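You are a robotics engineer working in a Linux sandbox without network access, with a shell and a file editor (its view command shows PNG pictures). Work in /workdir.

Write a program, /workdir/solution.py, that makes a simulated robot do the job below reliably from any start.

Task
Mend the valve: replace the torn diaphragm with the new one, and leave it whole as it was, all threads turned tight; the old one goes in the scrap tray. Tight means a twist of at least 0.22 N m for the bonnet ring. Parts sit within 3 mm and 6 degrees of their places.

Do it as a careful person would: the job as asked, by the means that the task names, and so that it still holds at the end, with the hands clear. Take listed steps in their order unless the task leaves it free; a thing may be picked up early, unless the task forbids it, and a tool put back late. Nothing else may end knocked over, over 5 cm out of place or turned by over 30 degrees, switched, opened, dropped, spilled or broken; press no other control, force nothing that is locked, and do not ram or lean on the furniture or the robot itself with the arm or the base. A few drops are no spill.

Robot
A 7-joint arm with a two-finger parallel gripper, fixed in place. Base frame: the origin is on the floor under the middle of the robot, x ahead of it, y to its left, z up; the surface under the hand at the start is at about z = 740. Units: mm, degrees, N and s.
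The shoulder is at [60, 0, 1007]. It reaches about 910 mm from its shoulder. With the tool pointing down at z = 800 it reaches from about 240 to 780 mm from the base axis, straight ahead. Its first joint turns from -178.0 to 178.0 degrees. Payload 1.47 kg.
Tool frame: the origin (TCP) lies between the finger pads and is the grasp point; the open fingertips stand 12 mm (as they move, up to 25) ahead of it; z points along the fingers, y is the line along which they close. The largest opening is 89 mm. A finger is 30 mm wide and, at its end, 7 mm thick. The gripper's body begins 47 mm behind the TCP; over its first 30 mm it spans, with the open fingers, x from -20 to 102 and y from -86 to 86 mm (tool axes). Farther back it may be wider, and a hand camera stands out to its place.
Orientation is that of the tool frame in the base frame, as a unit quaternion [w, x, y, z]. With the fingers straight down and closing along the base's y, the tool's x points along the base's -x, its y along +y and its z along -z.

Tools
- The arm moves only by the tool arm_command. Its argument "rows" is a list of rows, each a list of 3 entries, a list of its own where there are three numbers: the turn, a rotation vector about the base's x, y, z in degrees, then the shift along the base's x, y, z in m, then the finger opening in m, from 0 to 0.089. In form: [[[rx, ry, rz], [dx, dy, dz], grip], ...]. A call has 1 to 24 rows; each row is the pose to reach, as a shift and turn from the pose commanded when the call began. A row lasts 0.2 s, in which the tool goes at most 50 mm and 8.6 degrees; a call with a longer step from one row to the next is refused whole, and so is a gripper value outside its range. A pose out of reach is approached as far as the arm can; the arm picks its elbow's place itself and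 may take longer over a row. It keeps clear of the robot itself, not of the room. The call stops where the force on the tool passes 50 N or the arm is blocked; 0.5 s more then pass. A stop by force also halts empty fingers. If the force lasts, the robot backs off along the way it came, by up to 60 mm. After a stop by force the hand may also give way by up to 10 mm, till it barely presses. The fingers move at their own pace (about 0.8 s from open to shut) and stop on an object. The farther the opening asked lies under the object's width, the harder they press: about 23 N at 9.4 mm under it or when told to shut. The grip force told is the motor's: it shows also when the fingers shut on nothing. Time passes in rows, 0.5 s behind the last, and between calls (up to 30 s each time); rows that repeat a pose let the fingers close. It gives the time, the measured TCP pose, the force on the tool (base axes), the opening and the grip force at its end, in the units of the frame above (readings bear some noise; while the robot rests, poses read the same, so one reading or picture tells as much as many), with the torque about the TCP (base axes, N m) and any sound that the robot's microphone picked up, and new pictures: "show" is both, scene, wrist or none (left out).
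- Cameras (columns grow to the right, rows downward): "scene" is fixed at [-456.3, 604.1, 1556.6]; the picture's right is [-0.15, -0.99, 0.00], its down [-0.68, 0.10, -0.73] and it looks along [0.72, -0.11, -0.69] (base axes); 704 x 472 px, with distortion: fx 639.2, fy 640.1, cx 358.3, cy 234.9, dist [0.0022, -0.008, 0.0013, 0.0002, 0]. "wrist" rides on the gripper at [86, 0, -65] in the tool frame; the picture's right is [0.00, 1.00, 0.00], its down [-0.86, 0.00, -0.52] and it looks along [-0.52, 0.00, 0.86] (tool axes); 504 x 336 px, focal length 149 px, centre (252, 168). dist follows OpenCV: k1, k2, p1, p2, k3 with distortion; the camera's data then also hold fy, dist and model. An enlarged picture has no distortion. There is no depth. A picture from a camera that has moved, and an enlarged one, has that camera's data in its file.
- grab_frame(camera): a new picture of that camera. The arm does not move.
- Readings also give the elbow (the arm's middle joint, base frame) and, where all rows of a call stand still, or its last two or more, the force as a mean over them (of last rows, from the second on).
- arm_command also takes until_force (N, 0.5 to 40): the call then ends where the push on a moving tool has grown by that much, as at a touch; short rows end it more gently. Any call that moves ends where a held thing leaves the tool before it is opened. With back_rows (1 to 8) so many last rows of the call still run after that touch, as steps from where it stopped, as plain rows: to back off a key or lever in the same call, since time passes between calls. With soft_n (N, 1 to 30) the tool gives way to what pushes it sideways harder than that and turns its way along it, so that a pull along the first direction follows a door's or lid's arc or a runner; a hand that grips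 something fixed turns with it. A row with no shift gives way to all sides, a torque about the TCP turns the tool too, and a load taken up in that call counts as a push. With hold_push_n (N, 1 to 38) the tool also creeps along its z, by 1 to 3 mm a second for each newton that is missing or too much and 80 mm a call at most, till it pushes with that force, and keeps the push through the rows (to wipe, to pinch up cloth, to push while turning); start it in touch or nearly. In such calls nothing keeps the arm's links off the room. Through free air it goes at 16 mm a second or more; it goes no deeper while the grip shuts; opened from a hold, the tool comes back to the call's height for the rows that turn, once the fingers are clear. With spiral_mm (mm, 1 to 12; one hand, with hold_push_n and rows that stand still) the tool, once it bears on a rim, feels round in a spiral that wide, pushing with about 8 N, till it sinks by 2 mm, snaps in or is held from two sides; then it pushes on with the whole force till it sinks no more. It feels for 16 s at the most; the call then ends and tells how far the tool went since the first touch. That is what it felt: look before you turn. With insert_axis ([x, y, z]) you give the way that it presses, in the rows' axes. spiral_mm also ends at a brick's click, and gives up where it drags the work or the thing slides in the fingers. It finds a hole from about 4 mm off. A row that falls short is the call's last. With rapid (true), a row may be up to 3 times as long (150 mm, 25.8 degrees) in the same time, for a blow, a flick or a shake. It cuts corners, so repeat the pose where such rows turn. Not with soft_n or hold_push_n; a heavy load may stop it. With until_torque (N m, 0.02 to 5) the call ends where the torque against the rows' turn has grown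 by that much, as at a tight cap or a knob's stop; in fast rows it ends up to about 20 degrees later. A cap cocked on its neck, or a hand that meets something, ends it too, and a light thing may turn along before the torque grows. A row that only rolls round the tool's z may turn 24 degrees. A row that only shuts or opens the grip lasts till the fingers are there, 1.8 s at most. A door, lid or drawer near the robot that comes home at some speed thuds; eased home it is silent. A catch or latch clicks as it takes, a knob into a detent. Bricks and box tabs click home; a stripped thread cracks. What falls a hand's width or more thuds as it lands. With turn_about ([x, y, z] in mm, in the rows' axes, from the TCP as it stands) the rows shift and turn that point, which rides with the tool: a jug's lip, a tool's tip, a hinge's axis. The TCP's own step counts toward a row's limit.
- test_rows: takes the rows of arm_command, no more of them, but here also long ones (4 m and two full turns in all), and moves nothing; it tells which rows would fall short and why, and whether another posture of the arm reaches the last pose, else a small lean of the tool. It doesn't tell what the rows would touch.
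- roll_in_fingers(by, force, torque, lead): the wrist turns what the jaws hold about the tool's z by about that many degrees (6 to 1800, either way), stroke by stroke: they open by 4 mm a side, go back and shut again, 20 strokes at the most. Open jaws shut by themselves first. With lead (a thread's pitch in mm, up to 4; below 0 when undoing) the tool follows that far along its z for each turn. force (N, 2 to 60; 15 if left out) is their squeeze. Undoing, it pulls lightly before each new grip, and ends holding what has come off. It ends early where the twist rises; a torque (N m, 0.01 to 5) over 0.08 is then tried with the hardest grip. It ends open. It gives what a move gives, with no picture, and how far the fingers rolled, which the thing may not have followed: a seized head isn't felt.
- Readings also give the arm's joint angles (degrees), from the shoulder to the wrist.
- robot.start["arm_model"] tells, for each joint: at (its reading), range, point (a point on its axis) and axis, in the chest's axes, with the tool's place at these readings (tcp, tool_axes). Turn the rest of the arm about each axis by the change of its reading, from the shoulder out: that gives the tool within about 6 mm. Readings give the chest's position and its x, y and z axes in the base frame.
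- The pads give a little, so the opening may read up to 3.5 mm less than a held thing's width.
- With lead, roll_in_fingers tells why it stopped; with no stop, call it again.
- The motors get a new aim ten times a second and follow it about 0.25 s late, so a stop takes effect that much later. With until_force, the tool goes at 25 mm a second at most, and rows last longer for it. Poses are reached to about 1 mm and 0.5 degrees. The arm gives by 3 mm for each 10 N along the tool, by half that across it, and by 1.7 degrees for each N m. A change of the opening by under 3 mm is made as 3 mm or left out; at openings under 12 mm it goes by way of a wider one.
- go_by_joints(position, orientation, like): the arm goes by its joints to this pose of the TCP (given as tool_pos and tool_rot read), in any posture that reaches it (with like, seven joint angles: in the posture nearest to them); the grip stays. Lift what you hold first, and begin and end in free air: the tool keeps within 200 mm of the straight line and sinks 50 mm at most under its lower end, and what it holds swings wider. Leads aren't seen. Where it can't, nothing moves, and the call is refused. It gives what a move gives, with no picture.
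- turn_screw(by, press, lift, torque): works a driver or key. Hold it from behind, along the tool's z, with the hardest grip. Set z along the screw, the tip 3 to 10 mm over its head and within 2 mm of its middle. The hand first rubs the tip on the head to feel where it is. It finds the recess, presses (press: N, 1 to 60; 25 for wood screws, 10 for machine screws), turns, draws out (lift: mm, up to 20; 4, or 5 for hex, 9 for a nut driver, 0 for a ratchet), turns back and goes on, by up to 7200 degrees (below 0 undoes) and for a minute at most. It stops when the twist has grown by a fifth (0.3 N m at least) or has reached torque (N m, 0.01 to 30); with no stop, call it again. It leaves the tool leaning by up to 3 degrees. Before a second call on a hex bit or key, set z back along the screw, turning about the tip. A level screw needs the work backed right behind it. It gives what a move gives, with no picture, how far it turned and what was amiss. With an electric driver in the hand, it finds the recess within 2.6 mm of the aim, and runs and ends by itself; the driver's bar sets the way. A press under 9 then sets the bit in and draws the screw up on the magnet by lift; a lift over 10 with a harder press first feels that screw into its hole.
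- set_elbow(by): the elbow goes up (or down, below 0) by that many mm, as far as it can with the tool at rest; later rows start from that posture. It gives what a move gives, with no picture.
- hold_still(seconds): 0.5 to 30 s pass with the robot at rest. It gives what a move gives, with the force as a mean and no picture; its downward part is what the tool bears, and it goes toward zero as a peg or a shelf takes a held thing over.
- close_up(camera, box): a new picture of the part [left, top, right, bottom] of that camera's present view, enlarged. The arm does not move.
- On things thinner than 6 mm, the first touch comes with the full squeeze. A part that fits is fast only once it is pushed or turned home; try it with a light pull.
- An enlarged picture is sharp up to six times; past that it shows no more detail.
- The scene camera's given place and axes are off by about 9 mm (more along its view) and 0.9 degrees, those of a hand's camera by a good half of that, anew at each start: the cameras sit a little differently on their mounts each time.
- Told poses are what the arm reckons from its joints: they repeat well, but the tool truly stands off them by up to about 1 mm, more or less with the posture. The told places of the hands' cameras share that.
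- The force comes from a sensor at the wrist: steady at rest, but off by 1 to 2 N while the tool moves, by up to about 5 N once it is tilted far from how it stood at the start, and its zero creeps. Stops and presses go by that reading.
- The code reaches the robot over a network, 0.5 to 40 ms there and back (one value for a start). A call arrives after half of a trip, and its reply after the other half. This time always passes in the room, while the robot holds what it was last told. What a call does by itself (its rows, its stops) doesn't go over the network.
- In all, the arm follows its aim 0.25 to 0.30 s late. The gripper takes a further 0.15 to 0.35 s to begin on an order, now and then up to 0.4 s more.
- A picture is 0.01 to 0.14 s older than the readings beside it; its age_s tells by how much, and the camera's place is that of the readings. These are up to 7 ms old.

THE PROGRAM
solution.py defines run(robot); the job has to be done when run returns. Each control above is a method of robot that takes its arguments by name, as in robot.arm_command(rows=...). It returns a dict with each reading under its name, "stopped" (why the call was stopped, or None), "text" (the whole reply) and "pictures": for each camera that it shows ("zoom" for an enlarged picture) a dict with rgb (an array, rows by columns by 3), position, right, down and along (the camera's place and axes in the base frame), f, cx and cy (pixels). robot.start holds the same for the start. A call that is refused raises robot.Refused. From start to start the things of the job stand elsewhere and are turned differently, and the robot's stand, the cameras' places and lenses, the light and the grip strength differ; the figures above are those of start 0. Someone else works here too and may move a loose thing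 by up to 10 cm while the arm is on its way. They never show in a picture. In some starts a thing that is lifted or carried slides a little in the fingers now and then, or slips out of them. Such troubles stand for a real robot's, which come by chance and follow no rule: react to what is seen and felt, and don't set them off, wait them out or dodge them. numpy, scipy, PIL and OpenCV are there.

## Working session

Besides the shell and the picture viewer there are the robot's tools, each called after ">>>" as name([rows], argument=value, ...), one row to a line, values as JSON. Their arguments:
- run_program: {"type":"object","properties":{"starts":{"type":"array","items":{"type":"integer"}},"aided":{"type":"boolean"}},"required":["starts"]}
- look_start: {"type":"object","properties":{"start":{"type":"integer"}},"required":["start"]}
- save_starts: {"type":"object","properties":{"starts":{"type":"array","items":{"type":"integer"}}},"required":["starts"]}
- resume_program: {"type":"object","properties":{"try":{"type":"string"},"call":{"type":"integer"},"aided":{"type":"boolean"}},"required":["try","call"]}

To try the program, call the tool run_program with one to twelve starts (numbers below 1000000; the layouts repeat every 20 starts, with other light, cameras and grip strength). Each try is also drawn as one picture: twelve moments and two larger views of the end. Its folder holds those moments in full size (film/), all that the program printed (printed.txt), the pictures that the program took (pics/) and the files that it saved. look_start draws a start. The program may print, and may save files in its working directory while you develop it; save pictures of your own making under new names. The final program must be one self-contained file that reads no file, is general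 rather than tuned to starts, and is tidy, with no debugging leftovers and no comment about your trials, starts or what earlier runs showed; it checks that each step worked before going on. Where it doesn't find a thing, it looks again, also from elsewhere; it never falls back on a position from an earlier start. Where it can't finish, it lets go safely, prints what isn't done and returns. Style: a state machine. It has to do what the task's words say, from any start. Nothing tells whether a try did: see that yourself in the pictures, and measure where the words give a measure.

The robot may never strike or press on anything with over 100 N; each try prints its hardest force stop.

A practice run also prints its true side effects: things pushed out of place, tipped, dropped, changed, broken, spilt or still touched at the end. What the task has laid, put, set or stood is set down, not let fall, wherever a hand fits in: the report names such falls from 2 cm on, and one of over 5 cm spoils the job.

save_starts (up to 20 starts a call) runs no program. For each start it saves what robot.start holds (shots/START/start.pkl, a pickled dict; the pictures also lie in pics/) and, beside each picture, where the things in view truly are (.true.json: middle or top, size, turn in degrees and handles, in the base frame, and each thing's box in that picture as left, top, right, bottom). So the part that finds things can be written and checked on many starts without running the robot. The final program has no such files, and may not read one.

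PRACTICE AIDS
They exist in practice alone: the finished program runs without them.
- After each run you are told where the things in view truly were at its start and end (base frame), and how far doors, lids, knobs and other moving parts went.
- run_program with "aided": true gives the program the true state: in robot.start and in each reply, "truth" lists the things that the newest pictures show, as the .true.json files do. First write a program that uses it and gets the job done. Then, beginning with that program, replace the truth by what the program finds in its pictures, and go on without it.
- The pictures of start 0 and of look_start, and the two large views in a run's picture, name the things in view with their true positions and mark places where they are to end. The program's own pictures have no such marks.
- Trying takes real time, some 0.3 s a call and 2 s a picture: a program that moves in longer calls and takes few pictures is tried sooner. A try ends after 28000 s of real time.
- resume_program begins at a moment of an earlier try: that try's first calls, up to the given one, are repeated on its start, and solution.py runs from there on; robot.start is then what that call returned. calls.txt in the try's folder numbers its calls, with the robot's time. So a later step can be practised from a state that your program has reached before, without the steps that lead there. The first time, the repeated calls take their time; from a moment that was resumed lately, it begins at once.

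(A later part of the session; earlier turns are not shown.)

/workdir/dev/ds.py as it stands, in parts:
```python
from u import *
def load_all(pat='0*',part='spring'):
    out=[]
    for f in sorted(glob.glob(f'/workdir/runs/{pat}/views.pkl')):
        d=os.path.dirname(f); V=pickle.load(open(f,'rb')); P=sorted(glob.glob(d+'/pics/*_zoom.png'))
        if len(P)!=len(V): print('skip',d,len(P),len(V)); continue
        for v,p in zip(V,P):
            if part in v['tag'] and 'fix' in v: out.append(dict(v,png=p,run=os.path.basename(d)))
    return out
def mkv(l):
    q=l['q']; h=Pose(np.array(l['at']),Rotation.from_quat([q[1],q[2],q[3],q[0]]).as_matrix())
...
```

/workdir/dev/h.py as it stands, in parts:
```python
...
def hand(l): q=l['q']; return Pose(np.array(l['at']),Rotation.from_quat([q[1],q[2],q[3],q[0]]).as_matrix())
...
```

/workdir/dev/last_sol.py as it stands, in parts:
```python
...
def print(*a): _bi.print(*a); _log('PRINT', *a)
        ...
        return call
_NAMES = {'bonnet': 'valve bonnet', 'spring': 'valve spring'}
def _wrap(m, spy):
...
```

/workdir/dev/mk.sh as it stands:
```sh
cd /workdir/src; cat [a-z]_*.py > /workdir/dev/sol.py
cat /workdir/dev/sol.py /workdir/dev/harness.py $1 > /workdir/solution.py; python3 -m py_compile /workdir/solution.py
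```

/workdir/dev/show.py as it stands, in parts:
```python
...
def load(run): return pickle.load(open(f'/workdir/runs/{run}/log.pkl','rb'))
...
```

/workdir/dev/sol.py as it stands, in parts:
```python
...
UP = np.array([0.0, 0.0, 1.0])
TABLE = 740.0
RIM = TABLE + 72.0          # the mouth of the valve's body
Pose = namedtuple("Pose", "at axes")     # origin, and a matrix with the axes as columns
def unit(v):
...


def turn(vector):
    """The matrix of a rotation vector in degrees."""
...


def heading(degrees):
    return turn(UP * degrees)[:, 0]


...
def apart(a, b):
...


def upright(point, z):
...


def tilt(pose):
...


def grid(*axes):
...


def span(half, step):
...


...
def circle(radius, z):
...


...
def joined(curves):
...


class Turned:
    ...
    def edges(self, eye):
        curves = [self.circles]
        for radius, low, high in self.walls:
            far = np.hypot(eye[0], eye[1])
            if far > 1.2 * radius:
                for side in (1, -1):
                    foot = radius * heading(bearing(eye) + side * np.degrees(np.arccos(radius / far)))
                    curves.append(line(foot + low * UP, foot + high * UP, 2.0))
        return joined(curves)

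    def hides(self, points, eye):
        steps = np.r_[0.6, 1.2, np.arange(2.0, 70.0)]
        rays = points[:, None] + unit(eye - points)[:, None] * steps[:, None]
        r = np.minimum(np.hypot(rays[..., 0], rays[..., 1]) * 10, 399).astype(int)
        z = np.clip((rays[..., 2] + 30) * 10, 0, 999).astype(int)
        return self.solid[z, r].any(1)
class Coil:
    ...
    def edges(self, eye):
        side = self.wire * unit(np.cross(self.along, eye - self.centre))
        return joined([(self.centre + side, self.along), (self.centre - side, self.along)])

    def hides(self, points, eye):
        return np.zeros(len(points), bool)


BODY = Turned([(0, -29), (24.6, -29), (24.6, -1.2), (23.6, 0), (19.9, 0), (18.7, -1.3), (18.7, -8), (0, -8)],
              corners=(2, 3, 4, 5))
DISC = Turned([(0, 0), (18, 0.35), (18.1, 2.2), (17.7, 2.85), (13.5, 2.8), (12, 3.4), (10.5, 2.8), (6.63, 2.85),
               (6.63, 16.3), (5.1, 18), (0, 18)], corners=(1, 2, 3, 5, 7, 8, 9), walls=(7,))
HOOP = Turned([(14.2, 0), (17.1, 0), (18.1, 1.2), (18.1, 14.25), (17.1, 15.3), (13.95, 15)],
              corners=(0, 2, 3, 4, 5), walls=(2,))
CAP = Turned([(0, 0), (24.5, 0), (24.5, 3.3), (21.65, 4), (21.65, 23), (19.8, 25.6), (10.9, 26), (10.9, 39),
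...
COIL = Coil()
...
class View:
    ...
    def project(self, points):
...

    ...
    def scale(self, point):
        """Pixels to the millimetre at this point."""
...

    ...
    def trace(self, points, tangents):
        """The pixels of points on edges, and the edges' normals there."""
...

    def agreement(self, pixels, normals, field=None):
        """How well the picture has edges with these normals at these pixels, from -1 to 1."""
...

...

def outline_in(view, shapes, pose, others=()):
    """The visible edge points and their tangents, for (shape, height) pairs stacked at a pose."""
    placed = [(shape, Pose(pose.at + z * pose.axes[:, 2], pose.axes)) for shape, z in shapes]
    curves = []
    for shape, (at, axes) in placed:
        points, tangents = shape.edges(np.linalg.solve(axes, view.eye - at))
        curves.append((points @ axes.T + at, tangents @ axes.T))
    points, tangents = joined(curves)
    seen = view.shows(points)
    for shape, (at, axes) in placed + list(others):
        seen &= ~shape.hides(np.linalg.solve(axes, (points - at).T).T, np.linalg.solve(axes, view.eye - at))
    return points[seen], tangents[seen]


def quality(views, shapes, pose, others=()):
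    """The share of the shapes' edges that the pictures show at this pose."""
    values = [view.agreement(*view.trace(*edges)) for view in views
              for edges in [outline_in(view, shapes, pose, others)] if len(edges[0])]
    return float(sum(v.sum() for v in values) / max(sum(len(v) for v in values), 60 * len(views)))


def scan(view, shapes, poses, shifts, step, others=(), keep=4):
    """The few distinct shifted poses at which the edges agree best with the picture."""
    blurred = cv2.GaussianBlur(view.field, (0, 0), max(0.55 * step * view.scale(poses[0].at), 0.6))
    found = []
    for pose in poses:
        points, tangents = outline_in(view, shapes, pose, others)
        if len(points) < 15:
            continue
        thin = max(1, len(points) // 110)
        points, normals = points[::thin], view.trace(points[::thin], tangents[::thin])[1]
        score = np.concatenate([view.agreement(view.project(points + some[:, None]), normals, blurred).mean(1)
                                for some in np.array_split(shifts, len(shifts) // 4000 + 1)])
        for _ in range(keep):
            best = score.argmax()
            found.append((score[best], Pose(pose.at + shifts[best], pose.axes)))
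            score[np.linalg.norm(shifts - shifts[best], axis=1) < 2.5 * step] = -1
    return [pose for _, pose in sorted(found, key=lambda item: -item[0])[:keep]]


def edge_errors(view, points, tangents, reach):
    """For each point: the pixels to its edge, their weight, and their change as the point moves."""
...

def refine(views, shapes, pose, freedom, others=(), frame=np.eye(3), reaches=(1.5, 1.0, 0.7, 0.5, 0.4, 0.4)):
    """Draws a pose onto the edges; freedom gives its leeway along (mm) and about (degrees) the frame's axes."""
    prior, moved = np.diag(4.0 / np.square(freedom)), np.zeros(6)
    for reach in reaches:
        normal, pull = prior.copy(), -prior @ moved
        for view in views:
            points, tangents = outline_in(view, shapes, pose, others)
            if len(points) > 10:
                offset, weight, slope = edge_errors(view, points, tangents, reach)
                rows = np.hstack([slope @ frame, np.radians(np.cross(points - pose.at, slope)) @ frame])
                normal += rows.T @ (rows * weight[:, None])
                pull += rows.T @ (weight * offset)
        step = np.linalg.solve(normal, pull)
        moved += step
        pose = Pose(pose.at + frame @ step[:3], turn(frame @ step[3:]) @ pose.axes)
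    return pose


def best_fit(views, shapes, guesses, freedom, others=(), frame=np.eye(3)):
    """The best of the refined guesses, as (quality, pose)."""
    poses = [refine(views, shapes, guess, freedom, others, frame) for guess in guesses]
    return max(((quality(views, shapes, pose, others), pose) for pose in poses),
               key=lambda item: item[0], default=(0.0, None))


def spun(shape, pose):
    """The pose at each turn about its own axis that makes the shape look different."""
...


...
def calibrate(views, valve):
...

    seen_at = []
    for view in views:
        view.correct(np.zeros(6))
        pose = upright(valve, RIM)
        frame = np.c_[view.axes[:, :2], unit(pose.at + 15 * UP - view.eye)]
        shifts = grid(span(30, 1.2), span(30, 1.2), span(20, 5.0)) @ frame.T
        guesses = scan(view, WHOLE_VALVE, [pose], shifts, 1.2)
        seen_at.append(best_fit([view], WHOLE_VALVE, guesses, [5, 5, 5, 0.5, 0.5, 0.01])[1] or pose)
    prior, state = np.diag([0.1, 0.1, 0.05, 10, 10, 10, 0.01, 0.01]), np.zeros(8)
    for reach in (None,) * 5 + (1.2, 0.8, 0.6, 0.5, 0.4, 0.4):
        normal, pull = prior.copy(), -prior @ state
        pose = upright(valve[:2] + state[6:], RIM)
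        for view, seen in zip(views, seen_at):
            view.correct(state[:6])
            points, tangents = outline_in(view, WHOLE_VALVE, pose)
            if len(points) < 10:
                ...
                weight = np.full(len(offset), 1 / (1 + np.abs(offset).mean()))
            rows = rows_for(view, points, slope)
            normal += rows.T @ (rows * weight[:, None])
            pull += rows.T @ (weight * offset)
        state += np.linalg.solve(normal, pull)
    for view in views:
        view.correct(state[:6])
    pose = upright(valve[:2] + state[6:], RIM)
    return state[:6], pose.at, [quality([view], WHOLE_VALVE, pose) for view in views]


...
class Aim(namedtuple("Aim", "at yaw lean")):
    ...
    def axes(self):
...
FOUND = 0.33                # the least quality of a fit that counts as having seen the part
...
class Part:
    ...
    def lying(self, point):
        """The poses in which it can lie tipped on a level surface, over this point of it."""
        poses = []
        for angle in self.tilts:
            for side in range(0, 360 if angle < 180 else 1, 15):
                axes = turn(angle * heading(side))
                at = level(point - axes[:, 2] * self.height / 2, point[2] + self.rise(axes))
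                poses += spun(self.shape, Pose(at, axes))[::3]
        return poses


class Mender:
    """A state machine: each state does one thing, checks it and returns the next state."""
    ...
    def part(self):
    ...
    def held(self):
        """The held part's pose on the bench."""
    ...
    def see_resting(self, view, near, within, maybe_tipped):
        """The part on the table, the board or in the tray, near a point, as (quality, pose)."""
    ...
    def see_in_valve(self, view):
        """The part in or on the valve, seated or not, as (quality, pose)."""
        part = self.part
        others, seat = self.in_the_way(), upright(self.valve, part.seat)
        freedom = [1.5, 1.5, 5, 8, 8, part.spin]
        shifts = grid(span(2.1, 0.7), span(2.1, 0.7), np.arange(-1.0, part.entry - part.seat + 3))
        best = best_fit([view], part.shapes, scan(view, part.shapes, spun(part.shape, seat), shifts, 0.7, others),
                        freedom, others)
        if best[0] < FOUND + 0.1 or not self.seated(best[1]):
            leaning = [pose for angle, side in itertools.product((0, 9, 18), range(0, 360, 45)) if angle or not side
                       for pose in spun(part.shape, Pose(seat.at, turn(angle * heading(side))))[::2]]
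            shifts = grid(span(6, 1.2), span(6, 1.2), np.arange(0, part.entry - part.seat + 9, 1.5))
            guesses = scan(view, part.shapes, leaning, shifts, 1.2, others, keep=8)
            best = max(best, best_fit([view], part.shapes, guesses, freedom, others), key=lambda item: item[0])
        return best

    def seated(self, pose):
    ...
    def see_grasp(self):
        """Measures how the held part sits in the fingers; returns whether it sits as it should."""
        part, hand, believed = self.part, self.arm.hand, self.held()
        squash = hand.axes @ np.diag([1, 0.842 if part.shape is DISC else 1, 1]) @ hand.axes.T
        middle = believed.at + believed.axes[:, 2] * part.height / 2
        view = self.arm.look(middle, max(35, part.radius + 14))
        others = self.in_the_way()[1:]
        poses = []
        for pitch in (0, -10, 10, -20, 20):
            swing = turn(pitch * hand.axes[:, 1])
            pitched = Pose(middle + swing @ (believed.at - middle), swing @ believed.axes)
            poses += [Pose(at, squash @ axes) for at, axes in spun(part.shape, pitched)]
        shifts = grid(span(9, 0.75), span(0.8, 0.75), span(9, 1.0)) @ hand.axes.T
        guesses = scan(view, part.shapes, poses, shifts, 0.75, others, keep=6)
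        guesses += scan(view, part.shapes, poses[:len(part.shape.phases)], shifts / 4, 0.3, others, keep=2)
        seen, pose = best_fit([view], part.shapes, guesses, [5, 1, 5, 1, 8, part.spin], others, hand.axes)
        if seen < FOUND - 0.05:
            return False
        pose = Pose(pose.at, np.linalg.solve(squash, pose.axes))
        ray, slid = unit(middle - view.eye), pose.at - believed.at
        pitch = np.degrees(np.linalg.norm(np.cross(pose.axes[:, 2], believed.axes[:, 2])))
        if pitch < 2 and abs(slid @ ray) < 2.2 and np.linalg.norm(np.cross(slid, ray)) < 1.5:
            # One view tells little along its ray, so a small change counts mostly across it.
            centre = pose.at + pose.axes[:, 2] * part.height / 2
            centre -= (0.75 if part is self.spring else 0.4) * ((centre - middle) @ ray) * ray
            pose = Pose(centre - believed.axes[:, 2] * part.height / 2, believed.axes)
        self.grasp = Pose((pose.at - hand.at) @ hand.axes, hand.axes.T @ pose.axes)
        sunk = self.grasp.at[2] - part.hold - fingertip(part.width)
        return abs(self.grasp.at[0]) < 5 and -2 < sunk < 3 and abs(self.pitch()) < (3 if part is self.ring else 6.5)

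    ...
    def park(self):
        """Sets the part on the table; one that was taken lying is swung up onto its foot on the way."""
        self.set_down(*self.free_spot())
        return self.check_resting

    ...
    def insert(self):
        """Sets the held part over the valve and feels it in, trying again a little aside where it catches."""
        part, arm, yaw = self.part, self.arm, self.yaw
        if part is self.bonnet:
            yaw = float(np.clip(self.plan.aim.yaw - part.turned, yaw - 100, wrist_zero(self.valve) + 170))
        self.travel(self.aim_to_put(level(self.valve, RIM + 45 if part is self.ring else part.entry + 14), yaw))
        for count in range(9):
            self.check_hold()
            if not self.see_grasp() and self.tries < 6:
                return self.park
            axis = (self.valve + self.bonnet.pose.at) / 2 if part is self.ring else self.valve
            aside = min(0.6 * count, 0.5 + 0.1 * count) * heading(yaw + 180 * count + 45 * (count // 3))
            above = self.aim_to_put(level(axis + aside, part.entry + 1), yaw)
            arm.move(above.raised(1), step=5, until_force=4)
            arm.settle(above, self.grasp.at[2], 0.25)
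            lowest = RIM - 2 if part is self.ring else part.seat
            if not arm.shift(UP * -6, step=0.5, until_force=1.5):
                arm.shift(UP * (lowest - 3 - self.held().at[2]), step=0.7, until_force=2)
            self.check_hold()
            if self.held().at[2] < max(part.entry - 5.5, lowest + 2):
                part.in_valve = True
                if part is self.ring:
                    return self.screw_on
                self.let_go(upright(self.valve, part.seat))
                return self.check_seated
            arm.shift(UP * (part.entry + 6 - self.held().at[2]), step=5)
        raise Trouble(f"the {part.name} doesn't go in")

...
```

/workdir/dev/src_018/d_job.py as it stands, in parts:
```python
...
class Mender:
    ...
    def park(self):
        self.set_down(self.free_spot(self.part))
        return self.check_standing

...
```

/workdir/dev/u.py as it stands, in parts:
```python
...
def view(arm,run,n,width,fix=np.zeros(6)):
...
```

```bash
cd /workdir; cp -r src dev/src_029; python3 - <<'E'
import re
p='/workdir/src/a_vision.py'; s=open(p).read()
s=s.replace('''        return joined(curves)

    def hides(self, points, eye):
        steps''','''        return joined(curves)

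    def halo(self, eye):
        return np.zeros((0, 3)), np.zeros((0, 3))

    def hides(self, points, eye):
        steps''')
s=s.replace('''        return joined([(self.centre + side, self.along), (self.centre - side, self.along)])
''','''        return joined([(self.centre + side, self.along), (self.centre - side, self.along)])

    def halo(self, eye):
        """Arcs just beyond both ends, where no wire may show: any piece of a coil looks much like the whole."""
        arcs = []
        for (radius, z), way in zip(self.outline, (-1, 1)):
            points, tangents = circle(radius + GAP[0], z + GAP[1] * way)
            sight = eye - points
            outer = way * sight[:, 2] * (sight * points)[:, :2].sum(1) < 0
            arcs.append((points[outer], tangents[outer]))
        return joined(arcs)
''')
s=s.replace('''def outline_in(view, shapes, pose, others=()):''','''GAP=[1.2,1.2]; LAM=[0.5]
def outline_in(view, shapes, pose, others=(), halo=False):''')
s=s.replace('''points, tangents = shape.edges(np''','''points, tangents = (shape.halo if halo else shape.edges)(np''')
s=s.replace('''    return float(sum(v.sum() for v in values) / max(sum(len(v) for v in values), 60 * len(views)))''','''    beyond=[np.maximum(view.agreement(*view.trace(*edges)),0).mean() for view in views for edges in [outline_in(view, shapes, pose, others, True)] if len(edges[0])]
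    return float(sum(v.sum() for v in values) / max(sum(len(v) for v in values), 60 * len(views))) - LAM[0]*sum(beyond)''')
open(p,'w').write(s)
E
sh dev/mk.sh; cp dev/src_029/../sol.py /dev/null; cat dev/src_029/[a-z]_*.py > solution.py
cat > /tmp/t.py <<'E'
import sys; sys.path.insert(0,'/workdir/dev')
from ds import *
import sol
from multiprocessing import Pool
cv2.setNumThreads(1)
D=[l for l in load_all() if l['tag'].split()[0] in ('park','insert','check_seated') and l['run'][:3]!='028' and 'valve spring' in l['truth']]
S=((COIL,0.0),)
def both(v,po,oth):
    sol.LAM[0]=0; a=quality([v],S,po,oth); sol.LAM[0]=1; r=[a]
    for g in ((1,1),(1.5,1.5),(2,2)):
        sol.GAP[:]=g; r.append(a-quality([v],S,po,oth))
    sol.LAM[0]=0
    return r
def one(l):
    v=mkv(l); t=l['truth']['valve spring']; c=np.array(t['centre']); out=[]; sol.LAM[0]=0
    oth=[]
    if l['tag'].startswith('check'): oth=[(BODY,upright(l['valve'],RIM)),(HOOP,upright(l['valve'],RIM-5)),(DISC,upright(l['valve'],RIM-8))]
    elif l['tag'].startswith('insert'): oth=[(HOOP,upright(l['valve'],RIM-5)),(DISC,upright(l['valve'],RIM-8))]
    g=scan(v,S,spun(COIL,Pose(c-13*UP,np.eye(3))),grid(span(1.2,.4),span(1.2,.4),span(.5,.5)),.4,oth)
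    q,po=best_fit([v],S,g,[1,1,.5,.5,.5,30],oth); out.append([0,0,0]+both(v,po,oth))
    ray=unit(c-v.eye)
    for p in (0,-10,10,-20,20,-30,30):
        sw=turn(p*v.hand.axes[:,1])
        sh=grid(span(9, 0.75), span(0.8, 0.75), span(9, 1.0)) @ v.hand.axes.T
        for g in scan(v,S,spun(COIL,Pose(c-13*sw[:,2],sw)),sh,.75,oth,keep=4):
            q,po=best_fit([v],S,[g],[5,1,5,1,8,30],oth,v.hand.axes); d=po.at+13*po.axes[:,2]-c
            out.append([p,np.linalg.norm(np.cross(d,ray)),d@ray]+both(v,po,oth))
    return l['run'],l['n'],l['tag'],np.array(out)
if __name__=='__main__':
    r=Pool(os.cpu_count()).map(one,D); pickle.dump(r,open('/tmp/r.pkl','wb'))
E
nproc; time OMP_NUM_THREADS=1 python3 /tmp/t.py
cat > /tmp/e.py <<'E'
import pickle,numpy as np
np.set_printoptions(precision=2,suppress=True,linewidth=200)
r=pickle.load(open('/tmp/r.pkl','rb'))
for tag in ('park','insert','check'):
    R=[x[3] for x in r if x[2].startswith(tag)]
    print(tag,len(R),'true pos',np.percentile([a[0,3] for a in R],[0,10,50,90]),'halo',[np.percentile([a[0,k] for a in R],[10,50,90,100]) for k in (4,5,6)])
    for k in (4,5,6):
      for lam in (0,.3,.6,1):
        m=[];m2=[]
        for a in R:
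            s=a[:,3]-lam*a[:,k]; bad=(np.abs(a[:,0])>15)|(a[:,1]>2); good=(a[:,0]==0)&(a[:,1]<1.3); b10=np.abs(a[:,0])==10
            m.append(s[good].max()-s[bad].max()); m2.append(s[good].max()-s[b10].max())
        print('  ',k,lam,np.percentile(m,[0,5,25,50]),np.percentile(m2,[0,5,25,50]))
E
python3 /tmp/e.py
```

```text
2
park 31 true pos [0.44 0.48 0.52 0.56] halo [array([0.01, 0.03, 0.08, 0.17]), array([0.01, 0.02, 0.06, 0.09]), array([0.02, 0.04, 0.06, 0.07])]
   4 0 [0.02 0.03 0.05 0.06] [0.05 0.05 0.07 0.08]
   4 0.3 [0.09 0.1  0.12 0.13] [0.05 0.06 0.08 0.11]
   4 0.6 [0.11 0.13 0.15 0.17] [0.05 0.06 0.08 0.13]
   4 1 [0.11 0.13 0.17 0.21] [0.05 0.06 0.08 0.12]
   5 0 [0.02 0.03 0.05 0.06] [0.05 0.05 0.07 0.08]
   5 0.3 [0.07 0.07 0.09 0.12] [0.05 0.06 0.08 0.1 ]
   5 0.6 [0.07 0.08 0.1  0.13] [0.05 0.06 0.08 0.11]
   5 1 [0.08 0.09 0.11 0.14] [0.05 0.06 0.08 0.11]
   6 0 [0.02 0.03 0.05 0.06] [0.05 0.05 0.07 0.08]
   6 0.3 [0.03 0.05 0.07 0.09] [0.05 0.05 0.07 0.09]
   6 0.6 [0.02 0.05 0.07 0.1 ] [0.04 0.05 0.07 0.09]
   6 1 [0.03 0.04 0.07 0.1 ] [0.02 0.05 0.07 0.09]
insert 58 true pos [0.39 0.41 0.45 0.49] halo [array([0.01, 0.05, 0.15, 0.31]), array([0.02, 0.05, 0.18, 0.24]), array([0.02, 0.06, 0.2 , 0.23])]
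   4 0 [0.01 0.04 0.06 0.08] [0.02 0.04 0.06 0.08]
   4 0.3 [0.05 0.06 0.09 0.11] [0.02 0.06 0.08 0.1 ]
   4 0.6 [0.03 0.06 0.11 0.13] [0.01 0.05 0.08 0.1 ]
   4 1 [-0.01  0.06  0.12  0.15] [0.01 0.05 0.09 0.11]
   5 0 [0.01 0.04 0.06 0.08] [0.02 0.04 0.06 0.08]
   5 0.3 [0.02 0.04 0.08 0.1 ] [0.02 0.04 0.06 0.08]
   5 0.6 [-0.    0.04  0.08  0.1 ] [0.   0.01 0.05 0.08]
   5 1 [-0.03  0.03  0.07  0.11] [-0.05 -0.02  0.05  0.08]
   6 0 [0.01 0.04 0.06 0.08] [0.02 0.04 0.06 0.08]
   6 0.3 [0.02 0.04 0.07 0.09] [0.01 0.03 0.06 0.07]
   6 0.6 [0.   0.02 0.07 0.09] [-0.02  0.01  0.05  0.07]
   6 1 [-0.03  0.02  0.06  0.08] [-0.04 -0.02  0.05  0.06]
check 31 true pos [0.47 0.49 0.51 0.52] halo [array([0.04, 0.09, 0.18, 0.29]), array([0.02, 0.07, 0.12, 0.16]), array([0.01, 0.04, 0.08, 0.11])]
   4 0 [-0.07 -0.05 -0.02 -0.  ] [-0.02 -0.01  0.    0.02]
   4 0.3 [-0.03 -0.01  0.02  0.05] [-0.01 -0.01  0.02  0.04]
   4 0.6 [-0.02 -0.01  0.05  0.1 ] [-0.04 -0.01  0.02  0.04]
   4 1 [-0.03 -0.01  0.05  0.11] [-0.05 -0.02  0.02  0.05]
   5 0 [-0.07 -0.05 -0.02 -0.  ] [-0.02 -0.01  0.    0.02]
   5 0.3 [-0.04 -0.01  0.03  0.05] [-0.01 -0.    0.02  0.03]
   5 0.6 [-0.04 -0.01  0.04  0.08] [-0.02 -0.    0.02  0.04]
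   5 1 [-0.03 -0.01  0.06  0.09] [-0.02 -0.01  0.02  0.05]
   6 0 [-0.07 -0.05 -0.02 -0.  ] [-0.02 -0.01  0.    0.02]
   6 0.3 [-0.02 -0.01  0.03  0.05] [-0.01 -0.    0.02  0.02]
   6 0.6 [-0.    0.    0.04  0.08] [-0.01 -0.    0.02  0.03]
   6 1 [0.01 0.01 0.05 0.11] [-0.02  0.    0.02  0.04]
real	3m0.381s
user	5m32.398s
sys	0m2.433s
```

```bash
cd /workdir; cp dev/src_029/a_vision.py src/a_vision.py; python3 - <<'E'
p='/workdir/src/a_vision.py'; s=open(p).read()
def rep(a,b):
    global s
    assert s.count(a)==1,(s.count(a),a); s=s.replace(a,b)
rep('''        return joined([(self.centre + side, self.along), (self.centre - side, self.along)])
''','''        return joined([(self.centre + side, self.along), (self.centre - side, self.along)])

    def halo(self, eye):
        """Arcs just beyond both ends, where no wire may show: a piece of a coil looks much like the whole."""
        arcs = []
        for (radius, z), way in zip(self.outline, (-1, 1)):
            points, tangents = circle(radius + 1.1, z + 1.1 * way)
            sight = eye - points
            outer = way * sight[:, 2] * (sight * points)[:, :2].sum(1) < 0
            arcs.append((points[outer], tangents[outer]))
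        return joined(arcs)
''')
rep('''def outline_in(view, shapes, pose, others=()):
    """The visible edge points and their tangents, for (shape, height) pairs stacked at a pose."""''','''def outline_in(view, shapes, pose, others=(), halo=False):
    """The visible edge points and their tangents, for (shape, height) pairs stacked at a pose."""''')
rep('''points, tangents = shape.edges(np''','''points, tangents = (shape.halo if halo else shape.edges)(np''')
rep('''def quality(views, shapes, pose, others=()):
    """The share of the shapes' edges that the pictures show at this pose."""
    values = [view.agreement(*view.trace(*edges)) for view in views
              for edges in [outline_in(view, shapes, pose, others)] if len(edges[0])]
    return float(sum(v.sum() for v in values) / max(sum(len(v) for v in values), 60 * len(views)))
''','''def evidence(view, shapes, pose, others, most):
    """Points at which an edge speaks for this pose or against it, with their tangents and weights."""
    points, tangents = outline_in(view, shapes, pose, others)
    thin = max(1, len(points) // most)
    points, tangents = points[::thin], tangents[::thin]
    weights = np.full(len(points), 1 / max(len(points), 60))
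    if shapes[0][0] is COIL:
        beyond = outline_in(view, shapes, pose, others, halo=True)
        points, tangents = joined([(points, tangents), beyond])
        weights = np.r_[weights, np.full(len(beyond[0]), -0.4 / max(len(beyond[0]), 15))]
    return points, tangents, weights


def quality(view, shapes, pose, others=()):
    """The share of the shapes' edges that the picture shows at this pose."""
    points, tangents, weights = evidence(view, shapes, pose, others, 1000)
    return float(view.agreement(*view.trace(points, tangents)) @ weights) if len(points) else 0.0
''')
rep('''        points, tangents = outline_in(view, shapes, pose, others)
        if len(points) < 15:
            continue
        thin = max(1, len(points) // 110)
        points, normals = points[::thin], view.trace(points[::thin], tangents[::thin])[1]
        score = np.concatenate([view.agreement(view.project(points + some[:, None]), normals, blurred).mean(1)
''','''        points, tangents, weights = evidence(view, shapes, pose, others, 110)
        if len(points) < 15:
            continue
        normals = view.trace(points, tangents)[1]
        score = np.concatenate([view.agreement(view.project(points + some[:, None]), normals, blurred) @ weights
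''')
rep('''def refine(views, shapes, pose, freedom, others=(), frame=np.eye(3), reaches=(1.5, 1.0, 0.7, 0.5, 0.4, 0.4)):''','''def refine(view, shapes, pose, freedom, others, frame):''')
rep('''    for reach in reaches:
        normal, pull = prior.copy(), -prior @ moved
        for view in views:
            points, tangents = outline_in(view, shapes, pose, others)
            if len(points) > 10:
                offset, weight, slope = edge_errors(view, points, tangents, reach)
                rows = np.hstack([slope @ frame, np.radians(np.cross(points - pose.at, slope)) @ frame])
                normal += rows.T @ (rows * weight[:, None])
                pull += rows.T @ (weight * offset)
        step = np.linalg.solve(normal, pull)
''','''    for reach in (1.5, 1.0, 0.7, 0.5, 0.4, 0.4):
        points, tangents = outline_in(view, shapes, pose, others)
        if len(points) <= 10:
            break
        offset, weight, slope = edge_errors(view, points, tangents, reach)
        rows = np.hstack([slope @ frame, np.radians(np.cross(points - pose.at, slope)) @ frame])
        step = np.linalg.solve(prior + rows.T @ (rows * weight[:, None]), rows.T @ (weight * offset) - prior @ moved)
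''')
rep('''def best_fit(views, shapes, guesses, freedom, others=(), frame=np.eye(3)):
    """The best of the refined guesses, as (quality, pose)."""
    poses = [refine(views, shapes, guess, freedom, others, frame) for guess in guesses]
    return max(((quality(views, shapes, pose, others), pose) for pose in poses),
               key=lambda item: item[0], default=(0.0, None))
''','''def best_fit(view, shapes, guesses, freedom, others=(), frame=np.eye(3)):
    """The best of the refined guesses, as (quality, pose)."""
    poses = [refine(view, shapes, guess, freedom, others, frame) for guess in guesses]
    return max(((quality(view, shapes, pose, others), pose) for pose in poses),
               key=lambda item: item[0], default=(0.0, None))


def likelier(expected, other):
    """Of two fits the expected one, unless the other is clearly better."""
    return other if other[0] > expected[0] + 0.05 else expected
''')
s=s.replace('best_fit([view],','best_fit(view,').replace('quality([view],','quality(view,')
open(p,'w').write(s)

p='/workdir/src/d_job.py'; s=open(p).read()
s=s.replace('best_fit([view],','best_fit(view,')
rep('''        freedom = [1.5, 1.5, 5, 8, 8, part.spin]
        shifts = grid(span(2.1, 0.7), span(2.1, 0.7), np.arange(-1.0, part.entry - part.seat + 3))
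        best = best_fit(view, part.shapes, scan(view, part.shapes, spun(part.shape, seat), shifts, 0.7, others),
                        freedom, others)
        if best[0] < FOUND + 0.1 or not self.seated(best[1]):
            leaning = [pose for angle, side in itertools.product((0, 9, 18), range(0, 360, 45)) if angle or not side
                       for pose in spun(part.shape, Pose(seat.at, turn(angle * heading(side))))[::2]]
            shifts = grid(span(6, 1.2), span(6, 1.2), np.arange(0, part.entry - part.seat + 9, 1.5))
            guesses = scan(view, part.shapes, leaning, shifts, 1.2, others, keep=8)
            best = max(best, best_fit(view, part.shapes, guesses, freedom, others), key=lambda item: item[0])
        return best
''','''        freedom = [1.5, 1.5, 5, 8, 8, part.spin]
        shifts = grid(span(1.8, 0.6), span(1.8, 0.6), span(1, 1))
        guesses = scan(view, part.shapes, spun(part.shape, seat), shifts, 0.6, others)
        home = best_fit(view, part.shapes, guesses, freedom, others)
        leaning = [pose for angle, side in itertools.product((0, 9, 18), range(0, 360, 45)) if angle or not side
                   for pose in spun(part.shape, Pose(seat.at, turn(angle * heading(side))))[::2]]
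        shifts = grid(span(6, 1.2), span(6, 1.2), np.arange(0, part.entry - part.seat + 9, 1.5))
        guesses = scan(view, part.shapes, leaning, shifts, 1.2, others, keep=8)
        return likelier(home, best_fit(view, part.shapes, guesses, freedom, others))
''')
rep('''        poses = []
        for pitch in (0, -10, 10, -20, 20):
            swing = turn(pitch * hand.axes[:, 1])
            pitched = Pose(middle + swing @ (believed.at - middle), swing @ believed.axes)
            poses += [Pose(at, squash @ axes) for at, axes in spun(part.shape, pitched)]
        shifts = grid(span(9, 0.75), span(0.8, 0.75), span(9, 1.0)) @ hand.axes.T
        guesses = scan(view, part.shapes, poses, shifts, 0.75, others, keep=6)
        guesses += scan(view, part.shapes, poses[:len(part.shape.phases)], shifts / 4, 0.3, others, keep=2)
        seen, pose = best_fit(view, part.shapes, guesses, [5, 1, 5, 1, 8, part.spin], others, hand.axes)
''','''        shifts, fits = grid(span(9, 0.75), span(0.8, 0.75), span(9, 1.0)) @ hand.axes.T, []
        for pitches, share in (((0,), 0.4), ((0, -10, 10, -20, 20), 1.0)):
            poses = [Pose(at, squash @ axes) for pitch in pitches for swing in [turn(pitch * hand.axes[:, 1])]
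                     for at, axes in spun(part.shape, Pose(middle + swing @ (believed.at - middle),
                                                           swing @ believed.axes))]
            guesses = scan(view, part.shapes, poses, shifts * share, 0.75 * share, others, keep=6)
            fits.append(best_fit(view, part.shapes, guesses, [5, 1, 5, 1, 8, part.spin], others, hand.axes))
        seen, pose = likelier(*fits)
''')
open(p,'w').write(s)
E
cat src/[a-z]_*.py > dev/sol.py
cat > /tmp/t.py <<'E'
import sys; sys.path.insert(0,'/workdir/dev')
from ds import *
import sol
from multiprocessing import Pool
cv2.setNumThreads(1)
N={'bonnet':'valve bonnet','spring':'valve spring'}
D=[l for l in load_all(part=sys.argv[1]) if l['run'][:3]!='028' and ' ' in l['tag']]
Q=[0]; lk=sol.likelier
def likelier(a,b): Q[:]=[a[0],b[0]]; return lk(a,b)
sol.likelier=likelier
def one(l):
    st,name=l['tag'].split(' ',1); t=l['truth'].get(N.get(name,name))
    if not t or st not in('park','insert','locate','check_seated','check_resting','check_standing'): return
    m=Mender(R(100)); part=[p for p in m.parts if p.name==name][0]; m.steps=[(part,'valve')]; m.valve=l['valve']; v=mkv(l); c=np.array(t['centre'])
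    m.frame=np.eye(3); m.surface=lambda p:TABLE
    order=[m.torn,m.support,m.spring,m.bonnet,m.ring]
    for p in order[:order.index(part) if part in order else 0]: p.pose,p.in_valve=upright(m.valve,p.seat),True
    foot=c-part.height/2*UP; rng=np.random.default_rng(l['n']); t0=time.process_time(); Q[:]=[0,0]; ok=None
    if st in('park','insert'):
        m.arm.hand=v.hand; m.arm.look=lambda *a:v
        m.grasp=Pose((foot-v.hand.at)@v.hand.axes*[1,0,1]+rng.normal(0,[.7,0,1]),v.hand.axes.T); ok=m.see_grasp(); po=m.held(); q=max(Q)
    elif apart(c,m.valve)<10: st='valve'; q,po=m.see_in_valve(v); ok=m.seated(po)
    else: st='table'; q,po=m.see_resting(v,c+[3,-2,0],20,True)
    return l['run'],l['n'],name,st,ok,np.r_[q,(po.at+po.axes[:,2]*part.height/2-c)@v.hand.axes,tilt(po),Q[1]-Q[0],time.process_time()-t0]
if __name__=='__main__':
    r=[x for x in Pool(2).map(one,D[::int(sys.argv[2])]) if x]; pickle.dump(r,open('/tmp/r.pkl','wb'))
    for k in sorted({x[2:4] for x in r}):
        X=[x for x in r if x[2:4]==k]; a=np.array([x[5] for x in X]); print(k,len(X),'qmin %.2f'%a[:,0].min(),'mean',a.mean(0),'sd',a[:,1:4].std(0),'wide max %.2f'%a[:,5].max())
        for x in X:
            if x[4] is False or x[4] is np.False_ or np.abs(x[5][1:3]).max()>1.8 or x[5][4]>3: print('    ',x[0],x[1],x[4],x[5])
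E
time OMP_NUM_THREADS=1 python3 /tmp/t.py spring 1
```

```text
('spring', 'insert') 58 qmin 0.42 mean [ 0.49  0.23 -0.03 -0.33  0.16 -0.    2.06] sd [0.81 0.37 0.74] wide max 0.04
     014_start2 273 True [ 0.43 -1.87 -0.12  0.74  1.11 -0.    2.06]
     014_start3 279 True [ 0.46 -2.65 -0.11  1.3   1.14  0.01  2.22]
     018_start7 230 False [ 0.42  1.17 -0.03 -3.56  0.73  0.01  1.92]
('spring', 'park') 31 qmin 0.45 mean [ 0.52  0.12  0.07 -0.11  0.11 -0.    2.03] sd [0.75 0.46 0.61] wide max 0.02
('spring', 'table') 93 qmin 0.24 mean [0.42 0.06 0.05 0.   0.   0.   2.18] sd [1.01 0.5  0.01] wide max 0.00
     014_start0 217 None [ 0.33 -2.84 -0.58 -0.01  0.    0.    2.18]
     014_start2 221 None [ 0.27  4.56 -0.68 -0.    0.    0.    2.46]
     014_start3 242 None [ 0.29 -1.81 -0.51 -0.01  0.    0.    2.06]
     018_start3 222 None [ 0.24 -2.63 -0.71  0.    0.    0.    2.15]
     025_start3 199 None [ 0.28 -1.87 -0.51  0.    0.    0.    1.93]
     026_start2 187 None [ 0.26 -4.87 -0.64 -0.02  0.    0.    2.17]
('spring', 'valve') 62 qmin 0.43 mean [ 0.49  0.4   0.19 -0.84  1.07 -0.03  4.23] sd [0.68 0.45 0.62] wide max 0.02
     014_start12 251 False [ 0.51  1.21 -0.78 -2.34  0.41 -0.03  4.72]
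     018_start1 229 False [ 0.47  0.95  0.42 -2.25  0.47  0.02  4.4 ]
     018_start19 74 False [ 0.45 -3.    0.89  2.34  1.53 -0.01  4.86]
     018_start7 240 True [ 0.5   1.97 -0.9  -1.07  0.66 -0.06  3.88]
     025_start18 199 False [ 0.44  0.19 -0.19 -2.23  1.06  0.02  4.27]
real	5m49.855s
user	10m45.371s
sys	0m24.673s
```

```bash
cd /workdir; python3 - <<'E'
p='/workdir/src/a_vision.py'; s=open(p).read()
def rep(a,b):
    global s
    assert s.count(a)==1,(s.count(a),a); s=s.replace(a,b)
rep('def halo(self, eye):','def halo(self, eye, gap):')
rep('circle(radius + 1.1, z + 1.1 * way)','circle(radius + gap, z + gap * way)')
rep('others=(), halo=False):','others=(), halo=0.0):')
rep('''        points, tangents = (shape.halo if halo else shape.edges)(np.linalg.solve(axes, view.eye - at))
''','''        eye = np.linalg.solve(axes, view.eye - at)
        points, tangents = shape.halo(eye, halo) if halo else shape.edges(eye)
''')
rep('others, halo=True)','others, halo=0.4 + 4.0 / view.scale(pose.at))')
open(p,'w').write(s)
p='/workdir/src/d_job.py'; s=open(p).read()
rep('''        freedom = [1.5, 1.5, 5, 8, 8, part.spin]
        shifts = grid(span(1.8, 0.6), span(1.8, 0.6), span(1, 1))
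        guesses = scan(view, part.shapes, spun(part.shape, seat), shifts, 0.6, others)
        home = best_fit(view, part.shapes, guesses, freedom, others)
''','''        guesses = scan(view, part.shapes, spun(part.shape, seat), grid(span(2, 0.4), span(2, 0.4), [0]), 0.4, others)
        home = best_fit(view, part.shapes, guesses, [1.5, 1.5, 0.1, 0.5, 0.5, part.spin], others)
''')
rep('''best_fit(view, part.shapes, guesses, freedom, others))''','''best_fit(view, part.shapes, guesses, [1.5, 1.5, 5, 8, 8, part.spin], others))''')
open(p,'w').write(s)
E
cat src/[a-z]_*.py > dev/sol.py; cp /tmp/t.py dev/ev.py
time OMP_NUM_THREADS=1 python3 dev/ev.py spring 1
```

```text
('spring', 'insert') 58 qmin 0.42 mean [ 0.49  0.13 -0.03 -0.26  0.2  -0.    2.06] sd [0.66 0.36 0.81] wide max 0.03
     014_start2 273 False [ 0.45 -1.18  0.14 -1.85  1.4  -0.03  2.01]
     014_start3 279 False [ 0.47 -0.01 -0.01 -2.46  0.    0.03  2.07]
     018_start7 230 False [ 0.43 -0.15  0.15 -2.62  0.87 -0.01  1.98]
('spring', 'park') 31 qmin 0.45 mean [ 0.53  0.14  0.07 -0.09  0.13 -0.    2.05] sd [0.76 0.45 0.61] wide max 0.03
('spring', 'table') 93 qmin 0.32 mean [0.45 0.17 0.1  0.   0.   0.   2.13] sd [0.67 0.5  0.01] wide max 0.00
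     018_start5 187 None [0.46 1.84 1.29 0.01 0.   0.   2.19]
('spring', 'valve') 62 qmin 0.43 mean [ 0.49  0.07  0.15 -0.17  0.46 -0.01  4.18] sd [0.64 0.43 0.96] wide max 0.06
     018_start4 253 False [ 0.5  -0.33  0.42 -3.38  8.64  0.06  4.39]
     025_start4 224 False [ 0.51  2.66 -0.16 -6.91  8.32  0.06  4.22]
real	5m46.786s
user	10m42.424s
sys	0m20.425s
```

```bash
cd /workdir; sed -i 's/expected\[0\] + 0.05/expected[0] + 0.08/' src/a_vision.py; sed -i 's/and -2 < sunk < 3 and/and -3 < sunk < 3.5 and/' src/d_job.py; cat src/[a-z]_*.py > dev/sol.py
sed -i "s/if l\['run'\]\[:3\]!='028' and ' ' in l\['tag'\]/if l['run'][:3] in ('025','026') and ' ' in l['tag']/" dev/ev.py
time OMP_NUM_THREADS=1 python3 dev/ev.py '' 1
```

```text
('bonnet', 'insert') 19 qmin 0.41 mean [ 0.49 -0.28  0.02  0.31  0.04 -0.    0.57] sd [0.36 0.4  0.44] wide max 0.00
('bonnet', 'park') 15 qmin 0.45 mean [ 0.53 -0.13  0.05 -0.12  0.11 -0.    0.56] sd [0.48 0.41 0.36] wide max 0.00
('bonnet', 'table') 45 qmin 0.59 mean [ 0.68 -0.2   0.05  0.    0.    0.    1.02] sd [0.38 0.53 0.  ] wide max 0.00
('bonnet', 'valve') 30 qmin 0.56 mean [ 0.62 -0.08  0.13 -0.    0.12  0.    1.03] sd [0.37 0.35 0.01] wide max 0.01
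('bonnet ring', 'insert') 15 qmin 0.58 mean [ 0.66 -0.15  0.07  0.03  0.08 -0.    0.54] sd [0.55 0.33 0.43] wide max 0.00
('bonnet ring', 'park') 15 qmin 0.64 mean [ 0.73 -0.15  0.11  0.29  0.07 -0.    0.55] sd [0.27 0.43 0.22] wide max 0.00
     026_start0 50 False [ 0.75  0.21  0.71  0.25  0.   -0.    0.52]
('bonnet ring', 'table') 45 qmin 0.72 mean [0.8  0.16 0.34 0.4  0.   0.   0.6 ] sd [0.27 0.48 0.  ] wide max 0.00
('bonnet ring', 'valve') 46 qmin 0.59 mean [ 0.7  -0.07  0.01 -0.26  0.18  0.01  1.36] sd [0.35 0.31 0.48] wide max 0.05
('new diaphragm', 'insert') 15 qmin 0.59 mean [ 0.66 -0.19  0.04  0.13  0.19  0.    0.32] sd [0.28 0.38 0.28] wide max 0.00
('new diaphragm', 'table') 32 qmin 0.81 mean [0.86 0.21 0.37 0.   0.   0.   0.56] sd [1.87 1.92 0.01] wide max 0.00
     025_start8 139 None [ 0.9  10.36 10.89  0.04  0.    0.    0.38]
('new diaphragm', 'valve') 15 qmin 0.70 mean [ 0.75 -0.1   0.09 -0.    0.07  0.    0.67] sd [0.44 0.45 0.01] wide max 0.00
('spring', 'insert') 28 qmin 0.42 mean [ 0.49  0.31 -0.02 -0.26  0.2  -0.01  2.01] sd [0.64 0.36 0.64] wide max 0.02
('spring', 'park') 15 qmin 0.45 mean [ 0.53  0.14  0.13 -0.19  0.1  -0.    1.99] sd [0.64 0.43 0.57] wide max 0.03
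('spring', 'table') 45 qmin 0.34 mean [0.45 0.21 0.04 0.   0.   0.   2.15] sd [0.61 0.52 0.01] wide max 0.00
('spring', 'valve') 30 qmin 0.43 mean [ 0.48 -0.03  0.18 -0.01  0.21 -0.02  4.  ] sd [0.46 0.41 0.01] wide max 0.06
('support ring', 'insert') 19 qmin 0.66 mean [ 0.73  0.22  0.05 -0.05  0.06  0.    0.4 ] sd [0.39 0.26 0.31] wide max 0.01
('support ring', 'park') 15 qmin 0.64 mean [0.75 0.13 0.07 0.11 0.05 0.   0.39] sd [0.37 0.41 0.32] wide max 0.01
('support ring', 'table') 45 qmin 0.81 mean [ 0.89  0.07  0.19 -0.65  0.    0.    0.63] sd [0.49 0.38 0.  ] wide max 0.00
('support ring', 'valve') 30 qmin 0.77 mean [ 0.8   0.13  0.21 -0.66  0.13  0.    0.76] sd [0.39 0.38 0.01] wide max 0.01
('torn diaphragm', 'table') 60 qmin 0.51 mean [ 0.66 -1.31  0.31  3.63 52.77  0.    0.56] sd [3.05 0.8  0.64] wide max 0.00
     025_start10 134 None [ 0.62 -3.15 -0.62  4.01  0.    0.    0.58]
     025_start10 135 None [ 0.67 -3.24 -0.92  4.01  0.    0.    0.58]
     025_start10 331 None [  0.77  -0.72   1.75   3.03 128.42   0.     0.57]
     025_start10 332 None [  0.74  -1.44  -0.57   2.61 124.73   0.     0.57]
     025_start13 130 None [ 0.58 -3.68 -0.09  4.    0.    0.    0.61]
     025_start13 131 None [ 0.62 -3.79 -0.3   4.    0.    0.    0.54]
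     025_start13 378 None [ 0.71 -2.13 -0.29  3.99  0.    0.    0.58]
     025_start13 379 None [  0.69  -1.76  -0.24   1.89 119.4    0.     0.61]
     025_start14 131 None [ 0.51 -3.49 -0.13  4.02  0.    0.    0.6 ]
     025_start14 132 None [ 0.54 -2.7  -0.21  4.01  0.    0.    0.58]
     025_start14 361 None [ 0.7  -1.87  0.57  4.    0.    0.    0.55]
     025_start15 134 None [ 0.59 -3.56  0.73  4.01  0.    0.    0.51]
     025_start15 135 None [ 0.64 -3.65  0.55  4.01  0.    0.    0.53]
     025_start15 362 None [  0.73  -1.2    2.34   3.06 128.45   0.     0.57]
     025_start15 363 None [  0.73  -1.79   0.46   2.85 126.69   0.     0.56]
     025_start16 132 None [  0.62   9.     1.4    4.02 172.97   0.     0.58]
     025_start16 133 None [ 0.7  -3.45  0.37  3.98  0.    0.    0.55]
     025_start16 347 None [  0.77   0.22   2.86   3.62 133.25   0.     0.58]
     025_start16 348 None [  0.73  -1.8    0.2    2.3  122.31   0.     0.58]
     025_start17 123 None [ 0.64 -2.56  0.13  4.01  0.    0.    0.55]
     025_start17 124 None [ 0.65 -2.36 -0.05  4.01  0.    0.    0.53]
     025_start17 370 None [  0.65  -1.15  -0.08   2.66 125.21   0.     0.58]
     025_start18 127 None [ 0.61 -2.99  0.13  4.01  0.    0.    0.55]
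     025_start18 128 None [ 0.64 -3.05 -0.06  4.01  0.    0.    0.55]
     025_start18 341 None [  0.69  -1.81  -0.56   2.6  124.66   0.     0.53]
     025_start2 141 None [ 0.62 -3.45  0.62  3.98  0.    0.    0.58]
     025_start2 142 None [  0.65   7.17   2.21   4.04 172.11   0.     0.58]
     025_start2 364 None [  0.77  -1.27   2.4    2.67 125.4    0.     0.56]
     025_start2 365 None [  0.69   4.77   0.93   3.97 175.32   0.     0.55]
     025_start3 140 None [ 0.63 -4.04 -0.08  4.01  0.    0.    0.61]
     025_start3 141 None [  0.6    6.79   1.69   3.99 172.42   0.     0.6 ]
     025_start3 377 None [  0.81  -2.26  -0.08   2.6  123.87   0.     0.54]
     025_start3 378 None [  0.72  -2.08  -0.86   2.94 127.39   0.     0.61]
     025_start4 134 None [ 0.61 -3.09  0.    3.99  0.    0.    0.57]
     025_start4 135 None [ 0.65 -3.   -0.15  3.99  0.    0.    0.56]
     025_start4 375 None [ 0.72 -1.99  0.36  3.99  0.    0.    0.53]
     025_start4 376 None [  0.74  -1.79  -0.3    2.54 124.14   0.     0.55]
     025_start7 144 None [ 0.53 -2.51  0.13  3.99  0.    0.    0.59]
     025_start7 145 None [ 0.6  -2.25 -0.11  3.99  0.    0.    0.59]
     025_start8 132 None [ 0.54 -3.32 -0.35  4.    0.    0.    0.56]
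     025_start8 133 None [ 0.61 -3.22 -0.23  4.    0.    0.    0.55]
     025_start8 374 None [  0.66  -0.97   0.51   2.37 122.86   0.     0.54]
     026_start0 141 None [ 0.58 -3.02 -0.28  3.99  0.    0.    0.55]
     026_start0 142 None [  0.61   8.2    1.2    3.96 171.26   0.     0.54]
     026_start0 790 None [  0.73  -1.38   0.91   2.81 125.73   0.     0.54]
     026_start13 137 None [ 0.58 -3.69  0.21  4.01  0.    0.    0.57]
     026_start13 138 None [ 0.63 -3.59 -0.1   4.    0.    0.    0.55]
     026_start13 448 None [ 0.74 -2.19  0.34  4.    0.    0.    0.62]
     026_start13 449 None [  0.69  -1.68  -0.17   1.84 118.92   0.     0.55]
     026_start2 129 None [ 0.63 -3.25  0.4   3.99  0.    0.    0.58]
     026_start2 130 None [  0.66   7.84   1.39   4.01 171.36   0.     0.6 ]
     026_start2 415 None [  0.68  -1.81  -0.16   3.19 129.54   0.     0.55]
('torn diaphragm', 'valve') 15 qmin 0.66 mean [ 0.7  -0.1   0.06  0.    0.08  0.    0.64] sd [0.31 0.32 0.01] wide max 0.01
real	6m12.758s
user	11m19.638s
sys	0m16.019s
```

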